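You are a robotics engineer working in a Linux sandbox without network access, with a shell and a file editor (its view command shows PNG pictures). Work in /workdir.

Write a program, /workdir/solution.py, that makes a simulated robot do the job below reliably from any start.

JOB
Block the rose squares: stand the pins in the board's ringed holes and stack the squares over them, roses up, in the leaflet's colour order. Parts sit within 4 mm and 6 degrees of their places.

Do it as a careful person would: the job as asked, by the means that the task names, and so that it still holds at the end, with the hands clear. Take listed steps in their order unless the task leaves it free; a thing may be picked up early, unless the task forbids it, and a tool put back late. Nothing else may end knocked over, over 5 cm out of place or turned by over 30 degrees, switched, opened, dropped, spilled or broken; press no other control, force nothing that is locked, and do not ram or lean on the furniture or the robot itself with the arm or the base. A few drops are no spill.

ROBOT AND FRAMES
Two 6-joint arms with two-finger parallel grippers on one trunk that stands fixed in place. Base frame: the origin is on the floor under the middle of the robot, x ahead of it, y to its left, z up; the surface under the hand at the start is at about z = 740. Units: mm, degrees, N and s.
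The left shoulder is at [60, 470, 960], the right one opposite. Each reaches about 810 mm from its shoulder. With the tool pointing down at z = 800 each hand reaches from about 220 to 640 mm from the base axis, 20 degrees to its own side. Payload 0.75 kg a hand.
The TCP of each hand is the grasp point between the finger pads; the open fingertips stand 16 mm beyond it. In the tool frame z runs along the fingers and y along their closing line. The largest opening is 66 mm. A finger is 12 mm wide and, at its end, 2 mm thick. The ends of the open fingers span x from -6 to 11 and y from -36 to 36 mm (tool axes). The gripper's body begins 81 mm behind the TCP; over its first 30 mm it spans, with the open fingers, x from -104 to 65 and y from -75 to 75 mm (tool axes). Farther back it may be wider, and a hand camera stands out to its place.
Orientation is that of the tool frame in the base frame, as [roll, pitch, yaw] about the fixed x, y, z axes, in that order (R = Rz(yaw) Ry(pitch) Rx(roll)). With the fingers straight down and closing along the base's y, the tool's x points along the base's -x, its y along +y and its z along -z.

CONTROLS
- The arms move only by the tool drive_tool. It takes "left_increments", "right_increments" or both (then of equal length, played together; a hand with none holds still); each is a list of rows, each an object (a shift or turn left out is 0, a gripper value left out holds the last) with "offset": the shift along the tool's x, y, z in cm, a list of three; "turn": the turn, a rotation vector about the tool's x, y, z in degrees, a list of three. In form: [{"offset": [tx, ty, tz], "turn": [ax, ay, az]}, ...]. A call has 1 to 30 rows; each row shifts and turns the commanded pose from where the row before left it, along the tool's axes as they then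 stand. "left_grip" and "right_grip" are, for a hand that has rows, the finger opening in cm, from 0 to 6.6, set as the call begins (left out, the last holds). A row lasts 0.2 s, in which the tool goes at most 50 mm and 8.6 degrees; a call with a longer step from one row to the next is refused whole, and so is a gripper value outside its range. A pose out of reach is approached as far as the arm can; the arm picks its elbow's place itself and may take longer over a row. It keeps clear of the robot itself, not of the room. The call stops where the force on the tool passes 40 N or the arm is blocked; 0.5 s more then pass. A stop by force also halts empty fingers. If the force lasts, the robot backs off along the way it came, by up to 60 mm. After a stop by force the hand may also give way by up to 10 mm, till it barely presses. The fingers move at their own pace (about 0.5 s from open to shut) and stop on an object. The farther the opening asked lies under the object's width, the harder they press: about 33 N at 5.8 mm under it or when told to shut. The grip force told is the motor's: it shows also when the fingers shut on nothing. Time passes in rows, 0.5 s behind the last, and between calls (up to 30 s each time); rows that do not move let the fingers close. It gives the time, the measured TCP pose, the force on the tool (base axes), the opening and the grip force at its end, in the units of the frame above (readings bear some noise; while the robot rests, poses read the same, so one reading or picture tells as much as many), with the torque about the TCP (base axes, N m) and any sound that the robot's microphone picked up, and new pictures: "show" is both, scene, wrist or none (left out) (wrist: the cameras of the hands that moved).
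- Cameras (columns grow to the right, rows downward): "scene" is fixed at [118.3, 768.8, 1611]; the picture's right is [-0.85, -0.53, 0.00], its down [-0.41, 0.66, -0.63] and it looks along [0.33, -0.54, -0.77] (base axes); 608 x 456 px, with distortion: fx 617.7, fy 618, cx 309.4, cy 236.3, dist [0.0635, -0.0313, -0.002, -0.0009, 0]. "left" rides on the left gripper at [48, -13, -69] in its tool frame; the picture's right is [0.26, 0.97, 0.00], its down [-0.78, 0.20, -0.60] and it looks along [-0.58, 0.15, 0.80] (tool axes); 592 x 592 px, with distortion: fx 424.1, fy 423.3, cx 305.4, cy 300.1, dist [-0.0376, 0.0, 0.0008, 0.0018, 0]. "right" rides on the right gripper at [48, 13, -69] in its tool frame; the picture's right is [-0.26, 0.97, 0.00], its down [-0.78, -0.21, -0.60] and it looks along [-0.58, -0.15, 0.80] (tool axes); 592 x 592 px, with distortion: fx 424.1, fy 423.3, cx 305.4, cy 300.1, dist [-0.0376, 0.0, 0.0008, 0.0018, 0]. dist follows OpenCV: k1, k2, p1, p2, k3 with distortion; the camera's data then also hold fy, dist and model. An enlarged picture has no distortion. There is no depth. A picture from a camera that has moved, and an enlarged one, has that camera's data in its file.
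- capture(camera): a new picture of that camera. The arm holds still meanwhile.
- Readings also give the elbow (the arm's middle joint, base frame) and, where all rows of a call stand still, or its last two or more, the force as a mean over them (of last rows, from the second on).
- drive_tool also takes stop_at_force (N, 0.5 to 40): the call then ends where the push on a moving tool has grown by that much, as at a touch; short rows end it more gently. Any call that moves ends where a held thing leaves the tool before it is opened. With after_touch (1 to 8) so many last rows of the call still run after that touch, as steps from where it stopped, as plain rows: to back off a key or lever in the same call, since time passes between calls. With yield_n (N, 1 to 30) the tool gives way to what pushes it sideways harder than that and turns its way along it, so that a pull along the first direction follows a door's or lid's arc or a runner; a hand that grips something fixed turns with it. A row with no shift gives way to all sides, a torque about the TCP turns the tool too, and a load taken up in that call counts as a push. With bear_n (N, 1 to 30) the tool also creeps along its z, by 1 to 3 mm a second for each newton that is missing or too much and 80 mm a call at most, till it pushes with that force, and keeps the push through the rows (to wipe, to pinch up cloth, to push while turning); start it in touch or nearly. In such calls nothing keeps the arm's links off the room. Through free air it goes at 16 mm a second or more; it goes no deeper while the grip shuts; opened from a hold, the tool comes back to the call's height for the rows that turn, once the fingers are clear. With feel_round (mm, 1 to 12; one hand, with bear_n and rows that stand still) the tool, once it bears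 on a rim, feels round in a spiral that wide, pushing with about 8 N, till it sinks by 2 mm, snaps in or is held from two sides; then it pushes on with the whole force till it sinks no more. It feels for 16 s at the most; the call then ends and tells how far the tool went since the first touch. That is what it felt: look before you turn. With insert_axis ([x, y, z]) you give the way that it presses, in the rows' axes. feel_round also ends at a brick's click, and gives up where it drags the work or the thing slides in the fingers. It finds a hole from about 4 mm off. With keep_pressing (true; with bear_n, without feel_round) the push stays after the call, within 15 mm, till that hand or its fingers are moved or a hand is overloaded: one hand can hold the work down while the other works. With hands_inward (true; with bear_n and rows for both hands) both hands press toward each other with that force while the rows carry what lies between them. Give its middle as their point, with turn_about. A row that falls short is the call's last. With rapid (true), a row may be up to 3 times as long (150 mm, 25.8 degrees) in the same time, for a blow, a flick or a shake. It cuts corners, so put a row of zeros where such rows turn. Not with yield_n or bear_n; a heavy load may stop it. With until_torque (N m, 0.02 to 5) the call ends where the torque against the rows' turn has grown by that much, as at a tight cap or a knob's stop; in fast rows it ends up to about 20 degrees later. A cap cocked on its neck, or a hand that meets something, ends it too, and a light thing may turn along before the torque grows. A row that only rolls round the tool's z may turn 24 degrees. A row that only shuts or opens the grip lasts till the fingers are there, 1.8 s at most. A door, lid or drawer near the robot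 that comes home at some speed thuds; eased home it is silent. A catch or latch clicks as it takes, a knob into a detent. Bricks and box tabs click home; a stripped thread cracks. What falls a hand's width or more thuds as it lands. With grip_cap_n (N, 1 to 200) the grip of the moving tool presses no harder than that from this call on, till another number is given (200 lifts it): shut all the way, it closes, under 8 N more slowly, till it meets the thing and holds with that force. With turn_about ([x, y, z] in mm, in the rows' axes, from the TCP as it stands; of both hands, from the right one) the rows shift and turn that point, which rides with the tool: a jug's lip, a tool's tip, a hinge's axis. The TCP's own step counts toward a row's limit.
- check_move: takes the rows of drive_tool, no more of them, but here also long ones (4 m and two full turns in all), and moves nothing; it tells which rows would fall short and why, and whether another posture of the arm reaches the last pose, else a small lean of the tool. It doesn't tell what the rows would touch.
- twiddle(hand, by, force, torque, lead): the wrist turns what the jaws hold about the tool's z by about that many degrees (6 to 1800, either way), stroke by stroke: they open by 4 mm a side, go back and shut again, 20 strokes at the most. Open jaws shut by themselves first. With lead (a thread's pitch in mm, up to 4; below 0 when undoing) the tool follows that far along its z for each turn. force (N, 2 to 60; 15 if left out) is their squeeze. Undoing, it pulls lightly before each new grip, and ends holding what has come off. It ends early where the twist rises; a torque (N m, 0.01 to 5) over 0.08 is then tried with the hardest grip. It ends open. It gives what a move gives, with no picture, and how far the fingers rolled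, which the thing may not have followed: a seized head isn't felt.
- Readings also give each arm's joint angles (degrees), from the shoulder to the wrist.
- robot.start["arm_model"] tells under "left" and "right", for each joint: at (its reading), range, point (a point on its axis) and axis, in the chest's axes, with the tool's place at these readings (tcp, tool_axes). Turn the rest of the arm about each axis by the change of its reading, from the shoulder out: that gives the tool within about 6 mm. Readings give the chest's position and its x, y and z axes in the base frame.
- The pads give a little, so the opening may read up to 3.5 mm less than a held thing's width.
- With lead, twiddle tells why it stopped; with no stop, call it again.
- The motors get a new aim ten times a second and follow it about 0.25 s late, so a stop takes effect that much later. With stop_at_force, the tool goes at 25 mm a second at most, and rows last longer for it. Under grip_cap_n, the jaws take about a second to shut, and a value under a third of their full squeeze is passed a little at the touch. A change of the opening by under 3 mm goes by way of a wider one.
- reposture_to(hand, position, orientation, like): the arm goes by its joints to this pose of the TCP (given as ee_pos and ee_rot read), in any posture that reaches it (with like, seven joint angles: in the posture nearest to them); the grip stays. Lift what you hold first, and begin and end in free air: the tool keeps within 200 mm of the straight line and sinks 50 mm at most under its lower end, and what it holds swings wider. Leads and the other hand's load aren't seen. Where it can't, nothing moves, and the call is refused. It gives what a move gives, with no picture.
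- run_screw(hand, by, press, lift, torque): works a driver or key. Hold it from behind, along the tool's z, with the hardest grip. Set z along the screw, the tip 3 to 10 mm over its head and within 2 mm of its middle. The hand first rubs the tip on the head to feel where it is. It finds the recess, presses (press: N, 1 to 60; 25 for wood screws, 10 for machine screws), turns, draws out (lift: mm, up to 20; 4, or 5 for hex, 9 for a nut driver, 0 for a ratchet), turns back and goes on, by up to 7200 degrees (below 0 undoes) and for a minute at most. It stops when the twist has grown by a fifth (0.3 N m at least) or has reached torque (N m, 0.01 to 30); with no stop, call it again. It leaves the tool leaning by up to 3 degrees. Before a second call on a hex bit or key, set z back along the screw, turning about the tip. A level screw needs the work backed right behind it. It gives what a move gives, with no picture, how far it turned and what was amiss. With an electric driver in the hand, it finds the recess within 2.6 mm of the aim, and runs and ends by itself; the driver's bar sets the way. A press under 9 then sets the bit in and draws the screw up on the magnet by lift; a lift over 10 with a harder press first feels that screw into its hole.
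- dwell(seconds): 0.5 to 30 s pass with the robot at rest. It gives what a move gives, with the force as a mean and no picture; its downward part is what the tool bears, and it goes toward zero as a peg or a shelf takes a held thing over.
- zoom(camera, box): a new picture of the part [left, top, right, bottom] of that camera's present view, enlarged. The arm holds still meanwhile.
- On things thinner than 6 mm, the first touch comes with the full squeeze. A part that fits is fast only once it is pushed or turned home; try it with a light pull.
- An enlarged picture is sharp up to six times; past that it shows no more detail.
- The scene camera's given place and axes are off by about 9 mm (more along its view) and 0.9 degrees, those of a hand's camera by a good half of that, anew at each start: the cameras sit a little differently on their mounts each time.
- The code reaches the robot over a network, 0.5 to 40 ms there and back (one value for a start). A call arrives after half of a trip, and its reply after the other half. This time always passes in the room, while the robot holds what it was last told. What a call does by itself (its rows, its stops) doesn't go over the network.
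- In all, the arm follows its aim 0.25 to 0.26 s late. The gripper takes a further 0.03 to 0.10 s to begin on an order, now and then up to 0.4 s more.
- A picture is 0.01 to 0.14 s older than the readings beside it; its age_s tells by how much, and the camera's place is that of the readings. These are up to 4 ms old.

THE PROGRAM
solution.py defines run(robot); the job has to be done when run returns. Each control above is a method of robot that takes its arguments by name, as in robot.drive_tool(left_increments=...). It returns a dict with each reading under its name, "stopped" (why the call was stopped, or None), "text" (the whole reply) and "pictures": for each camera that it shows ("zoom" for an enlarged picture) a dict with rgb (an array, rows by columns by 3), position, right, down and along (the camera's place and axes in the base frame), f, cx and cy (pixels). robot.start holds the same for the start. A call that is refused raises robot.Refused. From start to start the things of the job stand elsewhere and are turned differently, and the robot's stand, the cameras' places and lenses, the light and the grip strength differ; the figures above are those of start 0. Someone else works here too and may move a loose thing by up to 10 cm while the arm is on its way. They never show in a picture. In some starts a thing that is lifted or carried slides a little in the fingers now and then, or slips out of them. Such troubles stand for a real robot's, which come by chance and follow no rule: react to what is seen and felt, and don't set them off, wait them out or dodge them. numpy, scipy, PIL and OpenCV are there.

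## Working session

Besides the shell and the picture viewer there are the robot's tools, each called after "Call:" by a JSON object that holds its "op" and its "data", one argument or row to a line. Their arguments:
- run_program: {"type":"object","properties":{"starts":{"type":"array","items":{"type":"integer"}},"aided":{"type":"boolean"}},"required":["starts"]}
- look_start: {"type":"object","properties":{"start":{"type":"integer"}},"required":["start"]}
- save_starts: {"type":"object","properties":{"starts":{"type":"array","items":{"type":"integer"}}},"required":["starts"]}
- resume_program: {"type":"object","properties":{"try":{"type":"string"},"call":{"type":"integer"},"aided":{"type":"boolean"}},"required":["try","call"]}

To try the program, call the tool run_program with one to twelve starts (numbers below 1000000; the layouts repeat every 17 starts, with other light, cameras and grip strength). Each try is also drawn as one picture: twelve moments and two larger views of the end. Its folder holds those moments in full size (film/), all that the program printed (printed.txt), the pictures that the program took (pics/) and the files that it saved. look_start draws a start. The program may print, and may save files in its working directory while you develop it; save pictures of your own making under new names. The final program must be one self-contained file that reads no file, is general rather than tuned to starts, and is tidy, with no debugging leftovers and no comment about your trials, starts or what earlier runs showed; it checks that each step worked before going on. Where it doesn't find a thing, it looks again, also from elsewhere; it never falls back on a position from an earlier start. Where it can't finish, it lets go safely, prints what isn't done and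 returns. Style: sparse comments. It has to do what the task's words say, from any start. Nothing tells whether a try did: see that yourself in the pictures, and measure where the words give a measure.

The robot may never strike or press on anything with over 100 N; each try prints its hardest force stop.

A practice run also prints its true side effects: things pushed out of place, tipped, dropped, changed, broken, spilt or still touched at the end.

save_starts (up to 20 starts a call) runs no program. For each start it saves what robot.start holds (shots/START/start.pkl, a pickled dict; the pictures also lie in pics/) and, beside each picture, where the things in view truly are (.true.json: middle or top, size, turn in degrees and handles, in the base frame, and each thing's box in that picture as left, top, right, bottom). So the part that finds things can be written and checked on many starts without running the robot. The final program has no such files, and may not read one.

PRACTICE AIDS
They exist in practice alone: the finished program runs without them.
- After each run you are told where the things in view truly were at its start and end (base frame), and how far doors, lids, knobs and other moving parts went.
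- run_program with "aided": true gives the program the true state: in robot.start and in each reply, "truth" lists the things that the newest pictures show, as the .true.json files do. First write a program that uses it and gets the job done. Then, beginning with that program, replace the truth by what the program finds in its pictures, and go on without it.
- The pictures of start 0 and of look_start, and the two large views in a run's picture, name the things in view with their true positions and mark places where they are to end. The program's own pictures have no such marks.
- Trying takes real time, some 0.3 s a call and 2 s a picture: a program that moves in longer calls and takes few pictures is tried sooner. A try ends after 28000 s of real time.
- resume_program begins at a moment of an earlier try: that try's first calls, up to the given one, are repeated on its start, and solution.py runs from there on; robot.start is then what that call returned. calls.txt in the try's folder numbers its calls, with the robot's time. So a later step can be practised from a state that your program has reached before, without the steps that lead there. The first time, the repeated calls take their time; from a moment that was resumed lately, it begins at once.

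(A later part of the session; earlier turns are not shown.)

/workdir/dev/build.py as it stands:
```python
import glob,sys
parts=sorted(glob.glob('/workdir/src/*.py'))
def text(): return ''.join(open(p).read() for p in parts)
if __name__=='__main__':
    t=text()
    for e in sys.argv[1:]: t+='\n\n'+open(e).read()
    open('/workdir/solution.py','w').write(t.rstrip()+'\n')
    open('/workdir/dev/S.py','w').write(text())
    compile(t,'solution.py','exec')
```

```bash
cd /workdir; cat src/d_pinview.py src/h_pins.py
```

```text
# ---------------------------------------------------------------- pins in pictures

@functools.lru_cache(8)
def grain(view):
    """The way the edges run, in doubled angles. Steel mirrors its surroundings, so faint edges count too."""
    smooth = cv2.GaussianBlur(np.log(view.rgb + 25), (0, 0), 1.0)
    slope = cv2.Sobel(smooth, -1, 1, 0) / 8 + 1j * cv2.Sobel(smooth, -1, 0, 1) / 8
    field = view.open * (slope ** 2).sum(2) / ((abs(slope) ** 2).sum(2) + 0.02 ** 2)
    return np.dstack([field.real, field.imag]).astype(np.float32)


def pin_scores(view, end, base, ends, bare):
    """How well a pin's pointed end and its shaft show, for each place of the end; with their shares in view."""
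    axis = (end - base) / norm(end - base)
    ring = circle(36)[:, :2] @ np.linalg.svd(axis[None])[2][1:]
    rings = np.vstack([end + 1.2 * ring, end - 4.5 * axis + PIN_RADIUS * ring, base + PIN_RADIUS * ring])
    hull = cv2.convexHull(view.pixels(rings).astype(np.float32))[:, 0] @ [1, 1j]
    hull = np.r_[hull, hull[0]]
    lengths = np.r_[0, np.cumsum(abs(np.diff(hull)))]
    outline = np.interp(np.linspace(0, lengths[-1], 300), lengths, hull)
    tangents = np.gradient(outline) / abs(np.gradient(outline))
    near, far = view.pixels(np.array([end, base])) @ [1, 1j]
    outward, scale = (near - far) / abs(near - far), view.K[0, 0] / norm(end - view.eye)
    beyond = near + scale * outward * (np.arange(3, 8)[:, None] + [-2.5j, 2.5j]).ravel()
    points, normals = np.r_[outline, beyond], -np.r_[tangents, np.full(len(beyond), outward)] ** 2
    back, index = ((near - points) / (near - far)).real, np.arange(len(points))
    cap = (back < 2.5 * scale / abs(near - far)) & (index < len(outline))
    shaft = ~cap & (back < bare) & (index < len(outline)) & (index % 3 == 0)
    weights = np.c_[cap / cap.sum() - 0.04 * (index >= len(outline)), shaft / max(shaft.sum(), 1)]
    weights *= sample(view.open, np.dstack([points.real, points.imag])).T
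    used = weights.any(1)
    if not used.any():
        return np.zeros((len(ends), 2)), np.zeros(2)
    places = points[used] + np.outer(view.pixels(ends) @ [1, 1j] - near, 1 - back[used])
    found = sample(grain(view), np.dstack([places.real, places.imag]))
    return (found[..., 0] * normals[used].real + found[..., 1] * normals[used].imag) @ weights[used], \
        np.maximum(weights, 0).sum(0)


def find_pin(views, end, base, reach, bare=1.0):
    """Search for a pin's free end at its height, across and along the line of sight: its place, or None."""
    across, along = (np.arange(-r, r + 0.01, 0.2) for r in reach)
    axes = turn([0, 0, bearing(views[0].pose[:3, 2] + views[0].pose[:3, 1])]).T
    ends, best = end + np.stack(np.meshgrid(along, across, [0]), -1).reshape(-1, 3) @ axes, (0.72, None)
    for play in (0, -1.2, 1.2):
        parts = [pin_scores(view, end, base + play * axes[1], ends, bare) for view in views]
        scores, shares = (sum(part) for part in zip(*parts))
        i = scores.sum(1).argmax()
        cap, shaft = scores[i] / np.maximum(shares, 0.4)
        if min(cap, shaft) > 0.25 and cap + shaft > best[0]:
            best = (cap + shaft, ends[i])
    return best[1]


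STATIONS = np.array([(s, 1 / 13) for s in range(-36, 37, 6)] + [(s, -0.08) for s in (-52, -46, 46, 52)])


@functools.lru_cache(8)
def shades(view):
    smooth = cv2.GaussianBlur(view.rgb, (0, 0), 0.7)
    return np.dstack([np.log(smooth.mean(2) + 20), 1.5 * chroma(smooth)[..., 1], grain(view)])


def stripe_scores(view, pins):
    """How well a whole pin shows, given its middle and its axis: as a smooth grey stripe unlike both its flanks."""
    T, (along, weights) = inverse(view.pose), STATIONS.T
    middles, axes = carry(T, pins[:, 0]), pins[:, 1] @ T[:3, :3].T
    line = view.project(middles[:, None] + along[:, None] * axes[:, None]) @ [1, 1j]
    way = np.exp(1j * np.angle(line[:, -1:] - line[:, :1]))
    places = [line + aside * 1j * way * view.K[0, 0] / middles[:, 2:] for aside in (-5, -1.8, 0, 1.8, 5)]
    found = np.array([sample(shades(view), np.dstack([at.real, at.imag])) for at in places]).view(np.complex64)
    (left, *own, right), ways = found[..., 0], found[1:4:2, ..., 1]
    ridge = np.minimum(abs(own - left) + abs(own - right) - 1.3 * abs(left - right), 0.5).mean(0) / 0.5
    smooth, grey = -(ways.mean(0) * way.conj() ** 2).real, np.clip(1.3 - 0.7 * abs(own[1].imag), 0.4, 1)
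    return (np.maximum(ridge, 0) * np.clip(2 * smooth, 0, 1) * grey) @ weights


def unrest(pins, blocks):
    """How far each pin is from resting with both its halves on the table or on blocks."""
    points = pins[:, :1] + np.linspace(-40, 40, 10)[:, None] * pins[:, 1:]
    over = np.any([(abs(carry(inverse(block.pose), points)[..., :2]) < block.half).all(-1) for block in blocks], 0)
    return abs((points[..., 2] - PIN_RADIUS - TABLE - DECK * over).reshape(-1, 2, 5).min(2)).sum(1)


def stripes(view, around):
    """The likeliest places of a level pin near a point, in one picture."""
    grid, found, kept = np.mgrid[-150:151:15, -150:151:2, 0:1].reshape(3, -1).T, [], []
    for yaw in range(0, 180, 4):
        R = turn([0, 0, yaw])
        pins = np.stack(np.broadcast_arrays([*around[:2], TABLE + 15] + grid @ R.T, R[:, 0]), 1)
        scores = stripe_scores(view, pins)
        found += [(scores[i], pins[i]) for i in np.argsort(scores)[-6:]]
    for _, pin in sorted(found, key=lambda option: -option[0]):
        if all(norm(np.cross(pin[0] - other[0], other[1])) > 8 or abs(pin[1] @ other[1]) < 0.9 for other in kept):
            kept.append(pin)
    return kept[:6]


def loose_pins(views, around, blocks):
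    """Climb from the stripes in each picture to pins that all agree on: each with its score, its middle and axis."""
    noise = np.random.default_rng(0).normal
    for view in views:
        for pin in stripes(view, around):
            for depth, size in ((14, 1), (10, 1), (6, 1), (4, 0.7), (2, 0.5), (1, 0.3)):
                ends = pin[0] + np.outer([-0.5, 0.5], PIN_LENGTH * pin[1])
                ends = ends + depth * noise(size=(1500, 2, 1)) * unit(ends - view.eye) + size * noise(size=(1500, 2, 3))
                axes = unit(ends[:, 1] - ends[:, 0])
                pins = np.vstack([[pin], np.stack([ends.mean(1) + depth / 2 * noise(size=(1500, 1)) * axes, axes], 1)])
                scores = np.mean([stripe_scores(each, pins) for each in views], 0)
                scores -= 0.2 * np.tanh(unrest(pins, blocks) / 20)
                pin = pins[scores.argmax()]
            yield scores.max(), pin


def rooted_pin(views, mouth):
    """The best pin that sticks in a hole, upright or not, by the two pictures that show it worst."""
    axes = unit(np.mgrid[-0.8:0.8:0.02, -0.8:0.8:0.02, 1:2].reshape(3, -1).T)
    pins = np.stack([mouth + (PIN_LENGTH / 2 - 5) * axes, axes], 1)
    scores = np.sort([stripe_scores(view, pins) for view in views], 0)[:2].sum(0)
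    return scores.max(), pins[scores.argmax()]


# ---------------------------------------------------------------- the pins

PIN_PAD, LOW_PAD = np.array([2.5, 0, 8.0]), np.array([-2.0, 0, 13.5])
PIN_OPENING, LOW_OPENING = 20.0, 14.0
GIVE = 1.4
UNFIT = 30.0
EASY_REACH, PULLS = 735.0, (13.0, 38.0)
SWERVES = (0, -10, 10, -20, 20, -30, 30, -45, 45)
TRIES = np.array([[0, 0, 0], [0, 0, 0], [1, 0, 0], [-1, 0, 0], [0, 1, 0], [0, -1, 0]])


class PinSetter:
    """Stands the pins with the left hand. The held pin runs from pad to tip, both in the tool's frame."""

    def __init__(self, bench):
        self.bench, self.arm, self.shell = bench, bench.left, hand_shell("left", PIN_OPENING)
        self.pad = self.tip = self.slot = self.heading = None
        self.dropped, self.mishaps = [], 0

    @property
    def tilt(self):
        return bearing((self.tip - self.pad)[[2, 0]])

    @property
    def tip_shows(self):
        return self.arm.row_of(self.tip) > 14

    def way_from(self, hole):
        return (self.arm.shoulder - carry(self.bench.board.pose, hole)) * [1, 1, 0]

    def pull(self):
        """How the first pin is to slide the board, if a ringed hole lies at the arm's full stretch."""
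        way = max(map(self.way_from, RINGED), key=norm)
        excess = norm(way) - EASY_REACH
        if excess < 0 or self.bench.standing:
            return np.zeros(3)
        return unit(way) * min(PULLS[0] + excess, PULLS[1])

    def order(self, holes):
        """Far holes go first, but for one that is to pull the board in line with its middle."""
        holes, pull = sorted(holes, key=lambda hole: -norm(self.way_from(hole))), self.pull()
        levers = np.cross(holes @ self.bench.board.pose[:3, :3].T, pull)[:, 2]
        return [holes.pop(abs(levers).argmin()), *holes]

    def hold(self, pad, tilt, length):
        self.pad, self.tip = pad, pad + length * turn([0, tilt, 0])[:, 2]

    def length_in_view(self, tilt):
        """How far a pin may stand out of the fingers for the camera to see its tip."""
        lengths = np.arange(73, 25, -1)
        return lengths[np.argmax(self.arm.row_of(PIN_PAD + np.outer(lengths, turn([0, tilt, 0])[:, 2])) > 35)]

    def best_hand(self, point, tilt, pins):
        """The easiest pose of the hand at a point among upright pins: its cost, and the pose."""
        best = (np.inf, None)
        for swerve in SWERVES:
            T = hand_at(point, self.arm.radial(point) + swerve, tilt, PIN_PAD)
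            strain = max(self.arm.strain(T), self.arm.strain(shifted(T, 85 * UP)))
            if strain < best[0]:
                gap = clearance(carry(T, self.shell), pins, [self.bench.board, self.bench.holder])
                best = cheapest([best, (strain + max(0, 9 - gap, 17 - 3 * gap), T)])
        return best

    def hand_over(self, hole, tilt, length):
        point = carry(self.bench.board.pose, hole) + (length - HOLE_DEPTH) * UP
        return self.best_hand(point, tilt, self.bench.pin_tops())

    def plan(self, hole):
        """Choose a pin, the hand's tilt, how far above the pin's foot to hold it, and the hand's pose."""
        tops, options = self.bench.pin_tops(), [(np.inf,)]
        nearest = sorted(range(len(self.bench.stocked)), key=lambda i: norm(tops[i] - self.arm.shoulder))[:3]
        for blind, tilt in itertools.product((False, True), range(20, 62, 4)):
            length = min(73, 43 / np.sin(np.radians(tilt))) if blind else self.length_in_view(tilt)
            cost = self.hand_over(hole, tilt, length)[0] + tilt / 12 + 8 * blind
            for rank, i in enumerate(nearest if cost < cheapest(options)[0] else []):
                more, T = self.best_hand(tops[i] - (PIN_LENGTH - length) * UP, tilt, tops[:i] + tops[i + 1:])
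                options.append((cost + more + rank, i, tilt, length, T))
        if cheapest(options)[0] == np.inf:
            raise Trouble("a pin or its hole is out of reach")
        return cheapest(options)[1:]

    def pick(self, hole):
        arm, bench = self.arm, self.bench
        bench.find(bench.holder, arm)
        i, tilt, length, T = self.plan(hole)
        block, self.slot = bench.holder, bench.stocked[i]
        foot = carry(block.pose, self.slot - HOLE_DEPTH * UP)
        top, above = foot + PIN_LENGTH * UP, (PIN_LENGTH - length) * UP
        arm.move(shifted(T, above + 45 * UP), step=40)
        arm.settle(shifted(T, above + 22 * UP), 2.0, grip=PIN_OPENING)
        found = find_pin([arm.look()], top, foot + HOLE_DEPTH * UP, (9, 9))
        if found is None:
            arm.unreached.append(T)
            raise Trouble("a pin was not seen in its block")
        # A pin drawn askew jams and lifts the block: take it as it leans, and stand it upright first.
        lean = np.degrees(np.cross(UP, found - top) @ T[:3, 1] / PIN_LENGTH)
        leaning = pivoted(T, foot, lean * T[:3, 1])
        arm.move(shifted(T, found - top + above + 6 * UP), step=12)
        arm.settle(leaning, 1.5, PIN_PAD, step=8)
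        arm.grip(0)
        if arm.width < 2:
            raise Trouble("the fingers missed a pin")
        length = carry(arm.tool, PIN_PAD)[2] - foot[2] - GIVE
        upright = arm.tool @ inverse(leaning) @ T
        arm.move(upright, step=3, free=False)
        arm.move(shifted(upright, 28 * UP), step=5, free=False)
        view = arm.look()
        stayed, lifted = (block.match(view, shifted(block.pose, z * UP)) for z in (0, 24))
        if lifted > max(stayed, 0.3):
            arm.move(upright, step=5, free=False)
            raise Trouble("a pin jammed in its block")
        bench.stocked.pop(i)
        self.hold(PIN_PAD, tilt, length)
        arm.rise(75)

    def check_hold(self):
        if self.arm.width < 2:
            raise Trouble("a pin slipped out of the fingers")

    def over(self, hole, height, aside=0):
        """The hand's pose with the held pin upright and its tip at a height over a hole."""
        return hand_at(carry(self.bench.board.pose, hole + aside) + height * UP, self.heading, self.tilt, self.tip)

    def measure(self, hole):
        """Find the hole and the pin's tip, the tip against two backgrounds."""
        arm, bench, views, tilt = self.arm, self.bench, [], self.tilt
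        for height in (48, 32):
            arm.settle(self.over(hole, height), 2.5, self.tip, loose=True)
            self.check_hold()
            views.append(arm.look())
            bench.follow_board(views[-1])
        if not self.tip_shows:
            return
        views[0].pose, length = views[1].pose, norm(self.tip - self.pad)
        for swung in (0, -16, 16, -32, 32):
            tip = self.pad + length * turn([0, tilt + swung, 0])[:, 2]
            found = find_pin(views, carry(arm.tool, tip), carry(arm.tool, self.pad), (3, 12))
            if found is not None:
                # The pictures leave the tip's depth open: a small miss is shared between length and lean.
                ray, miss = unit(found - views[1].eye), carry(arm.tool, self.tip) - found
                self.tip = carry(inverse(arm.tool), found + (norm(miss) < 4.5) * (miss @ ray) * ray)
                break
        if found is None or abs(self.tilt - tilt) > 12:
            raise Trouble("a pin has turned in the fingers")

    def insert(self, hole):
        arm, bench = self.arm, self.bench
        self.check_hold()
        _, hand = self.hand_over(hole, self.tilt, norm(self.tip - self.pad))
        if hand is None:
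            raise Trouble("a hole is out of reach")
        self.heading = heading_of(hand)
        if self.mishaps or self.pad is LOW_PAD:
            arm.travel(arm.posture(shifted(hand, 140 * UP)))
        arm.move(self.over(hole, STANDING + 15), step=35, about=self.tip, loose=True)
        for aside in 1.3 * TRIES:
            self.measure(hole)
            arm.settle(self.over(hole, 5), 1.5, self.tip, loose=True)
            view = arm.look()
            bench.follow_board(view)
            if self.tip_shows and not rings_seen(view, bench.board.pose, hole[None]):
                raise Trouble("the ringed hole is not where it was")
            arm.settle(self.over(hole, 4, aside), 1.0, self.tip, loose=True)
            self.check_hold()
            for goal, least in ((7, 1.8), (13, 6), (18, 10)):
                arm.move(self.over(hole, -goal, aside * (goal < 10)), 3, self.tip, loose=True, free=False)
                depth = (carry(bench.board.pose, hole) - carry(arm.tool, self.tip))[2]
                if depth < least:
                    break
            else:
                return self.leave(hole)
            # The tip has met the board, which tells how far the pin stands out.
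            self.hold(self.pad, self.tilt, norm(self.tip - self.pad) - depth)
            arm.move(self.over(hole, 12), 6, self.tip, loose=True)
        raise Trouble("a pin did not go into its hole")

    def leave(self, hole):
        arm, board, pull, tip = self.arm, self.bench.board, self.pull(), carry(self.arm.tool, self.tip)
        if pull.any():
            arm.move(shifted(arm.tool, pull), 3, self.tip, loose=True, free=False)
            board.pose = shifted(board.pose, (carry(arm.tool, self.tip) - tip) * [1, 1, 0])
        arm.grip(PIN_OPENING)
        arm.move(self.over(hole, 16), 12, self.tip, loose=True)
        if not self.stands(board, hole, arm.look()):
            raise Trouble("a pin does not stand in its hole")
        if pull.any():
            self.bench.find_board()

    def stands(self, block, hole, view=None):
        """Whether a pin stands in a hole, by this picture or else by two from other sides."""
        mouth = carry(block.pose, hole)
        others = self.bench.views_of(mouth + 25 * UP, [(190, 25), (190, -25)], self.arm)
        return any(find_pin([view], mouth + STANDING * UP, mouth, (6, 6)) is not None
                   for view in itertools.chain([view] if view else [], others))

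    def seek(self, hole, near):
        """Search for a dropped pin, by pictures from three sides: its middle and its axis, or None."""
        bench = self.bench
        mouths = carry(bench.board.pose, hole), carry(bench.holder.pose, self.slot)
        for point in [near, (mouths[0] + mouths[1]) / 2, *mouths, *(near + 130 * circle(6))]:
            for _ in range(3):
                point = np.r_[point[:2], TABLE + 15]
                views = list(bench.views_of(point, [(260, 45), (260, 0, 25), (260, -45)], self.arm))
                for view, top in itertools.product(views, bench.pin_tops()):
                    view.cover(top + np.vstack([3 * circle(6), 3 * circle(6) - STANDING * UP]))
                found = list(loose_pins(views, point, [bench.board, bench.holder]))
                found += [rooted_pin(views, mouth) for mouth in mouths if len(views) > 2]
                found = [(score, pin) for score, pin in found if pin[0, 0] < bench.back() - 15
                         and not any(square.has_band(*pin) for square in bench.squares)]
                score, pin = max(found, key=lambda option: option[0], default=(0, None))
                if score < 0.35:
                    break
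                if norm((pin[0] - point)[:2]) < 40:
                    if score > 0.4 and len(views) > 2 or score > 0.55 and len(views) > 1:
                        return pin
                    break
                point = pin[0]
        return None

    def gathering(self, pin, hole):
        """The best way to take a loose pin, fit to stand it if may be: cost, tilt, length and the hand's pose."""
        options, shell = [(np.inf,)], hand_shell("left", LOW_OPENING)
        grasps = [(tilt, self.length_in_view(tilt) - less) for tilt, less in ((40, 2), (52, 2), (58, 2), (58, 12))]
        for tilt, length in grasps + [(75, 42), (75, 20), (90, 42), (90, 14), (110, 42), (125, 42)]:
            cost = tilt / 12 + (min(self.hand_over(hole, tilt, length)[0], UNFIT) if tilt < 60 else UNFIT)
            for axis, swerve, skew in itertools.product((pin[1], -pin[1]), (0, 180), (0, -12, 12)):
                heading = bearing(axis) + swerve
                lean = tilt + bearing([-axis[2], axis @ turn([0, 0, heading])[:, 0]])
                T = hand_at(pin[0] + (PIN_LENGTH / 2 - length) * axis, heading + skew, lean, LOW_PAD)
                strain = max(self.arm.strain(T), self.arm.strain(shifted(T, 110 * UP)))
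                if strain < np.inf and -45 < lean < 65:
                    points = carry(T, shell[shell[:, 2] < 5])
                    gap = min(self.bench.gap(points, self.bench.squares), points[:, 2].min() - TABLE)
                    if gap > 0:
                        options.append((cost + strain + abs(skew) / 4 + 2 * max(0, 5 - gap), tilt, length, T))
        return cheapest(options)

    def gather(self, hole):
        """Take up a dropped pin, unless it has fallen into a hole or is better left till the block is empty."""
        arm, bench = self.arm, self.bench
        pin = self.seek(hole, self.dropped[-1])
        if pin is None and bench.stocked:
            return
        if pin is None:
            raise Trouble("a dropped pin was not found")
        self.dropped[-1] = pin[0]
        for block, mouth, filled in (bench.board, hole, bench.standing), (bench.holder, self.slot, bench.stocked):
            if abs(pin[1, 2]) > 0.98 and self.stands(block, mouth):
                filled.append(mouth)
                self.dropped.pop()
                return
        cost, *way = self.gathering(pin, hole)
        if cost > UNFIT and bench.stocked and bench.gap(pin[:1]) < 20 and bench.board.distance(pin[0]) > 25:
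            return
        if not way:
            raise Trouble("there is no way to take up a dropped pin")
        tilt, length, T = way
        arm.travel(arm.posture(shifted(T, 110 * UP)))
        arm.settle(shifted(T, 70 * UP), 2.0, grip=LOW_OPENING)
        arm.settle(shifted(T, 7 * UP), 1.5, LOW_PAD, step=10)
        arm.move(shifted(T, -2 * UP), 2, LOW_PAD, free=False)
        arm.grip(0)
        if arm.width < 2:
            arm.unreached.append(T)
            raise Trouble("the fingers missed a pin")
        self.dropped.pop()
        self.hold(LOW_PAD, tilt, length)
        arm.move(shifted(T, 20 * UP), 4, LOW_PAD, free=False)
        self.check_hold()
        found = find_pin([arm.look()], *carry(arm.tool, [self.tip, self.pad]), (3, 12))
        if found is not None and abs(pin[1, 2]) < 0.3:
            self.hold(LOW_PAD, tilt, norm(found - carry(arm.tool, LOW_PAD)))
        arm.rise(150)
        if self.hand_over(hole, tilt, length)[0] > UNFIT or tilt > 60:
            self.let_go()
            raise Trouble("a pin could not be taken so as to stand it")

    def let_go(self):
        """Lay a held pin on a free place, as level as the hand can, where it is easy to take again."""
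        arm, bench, options = self.arm, self.bench, [(np.inf, None)]
        if self.tip is None or not arm.loaded:
            return
        points, middle = np.vstack([self.shell, self.tip]), self.tip - PIN_LENGTH / 2 * unit(self.tip - self.pad)
        places = {tuple(place[:3, 3]) for _, place, _ in bench.places(arm, make_place((30, 30), arm.tool), True)}
        places = sorted((np.array(at) for at in places if at[0] > 290), key=lambda at: norm(at - arm.shoulder))
        for place, swerve, limit in itertools.product(places[:160:4], SWERVES[:5], (-38, -10)):
            heading = arm.radial(place) + swerve
            T, again = (hand_at(place, heading, lean, middle) for lean in (max(self.tilt - 90, limit), -38))
            T = shifted(T, (TABLE + 2 - carry(T, points)[:, 2].min()) * UP)
            cost = min(arm.strain(again), UNFIT) + max(arm.strain(T), arm.strain(shifted(T, 130 * UP))) + limit / 5
            if cost < cheapest(options)[0]:
                gap = min(bench.gap(carry(hand, points), bench.squares) for hand in (T, again))
                options.append((cost + (20 - gap) / 2 if gap > 3 else np.inf, T))
        T = cheapest(options)[1]
        if T is not None:
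            arm.withdraw()
            arm.swing(arm.posture(shifted(T, 130 * UP)))
            arm.move(T, step=12)
            arm.grip(PIN_OPENING)

    def stand(self, hole):
        bench, count = self.bench, len(self.bench.standing)
        if self.tip is None and self.dropped:
            self.gather(hole)
        if len(bench.standing) == count:
            if self.tip is None:
                self.pick(hole)
            self.insert(hole)
            bench.standing.append(hole)
        self.tip, self.mishaps = None, 0

    def recover(self):
        arm = self.arm
        if self.tip is None and arm.shut:
            arm.grip(PIN_OPENING)
        arm.withdraw()
        self.mishaps += self.tip is not None
        if self.mishaps > 1:
            self.let_go()
        if self.tip is not None and not arm.loaded:
            self.dropped.append(arm.tool[:3, 3])
            self.tip, self.mishaps = None, 0
        self.bench.find_board()
```

```bash
cd /workdir; python3 dev/build.py; awk 'length>120' solution.py; wc -l solution.py; python3 -m pyflakes solution.py 2>&1 | head; grep -n "open(\|pickle\|truth\|LOG" solution.py; cp solution.py dev/fallback5.py
```

```text
1921 solution.py
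python3.13: No module named pyflakes
```

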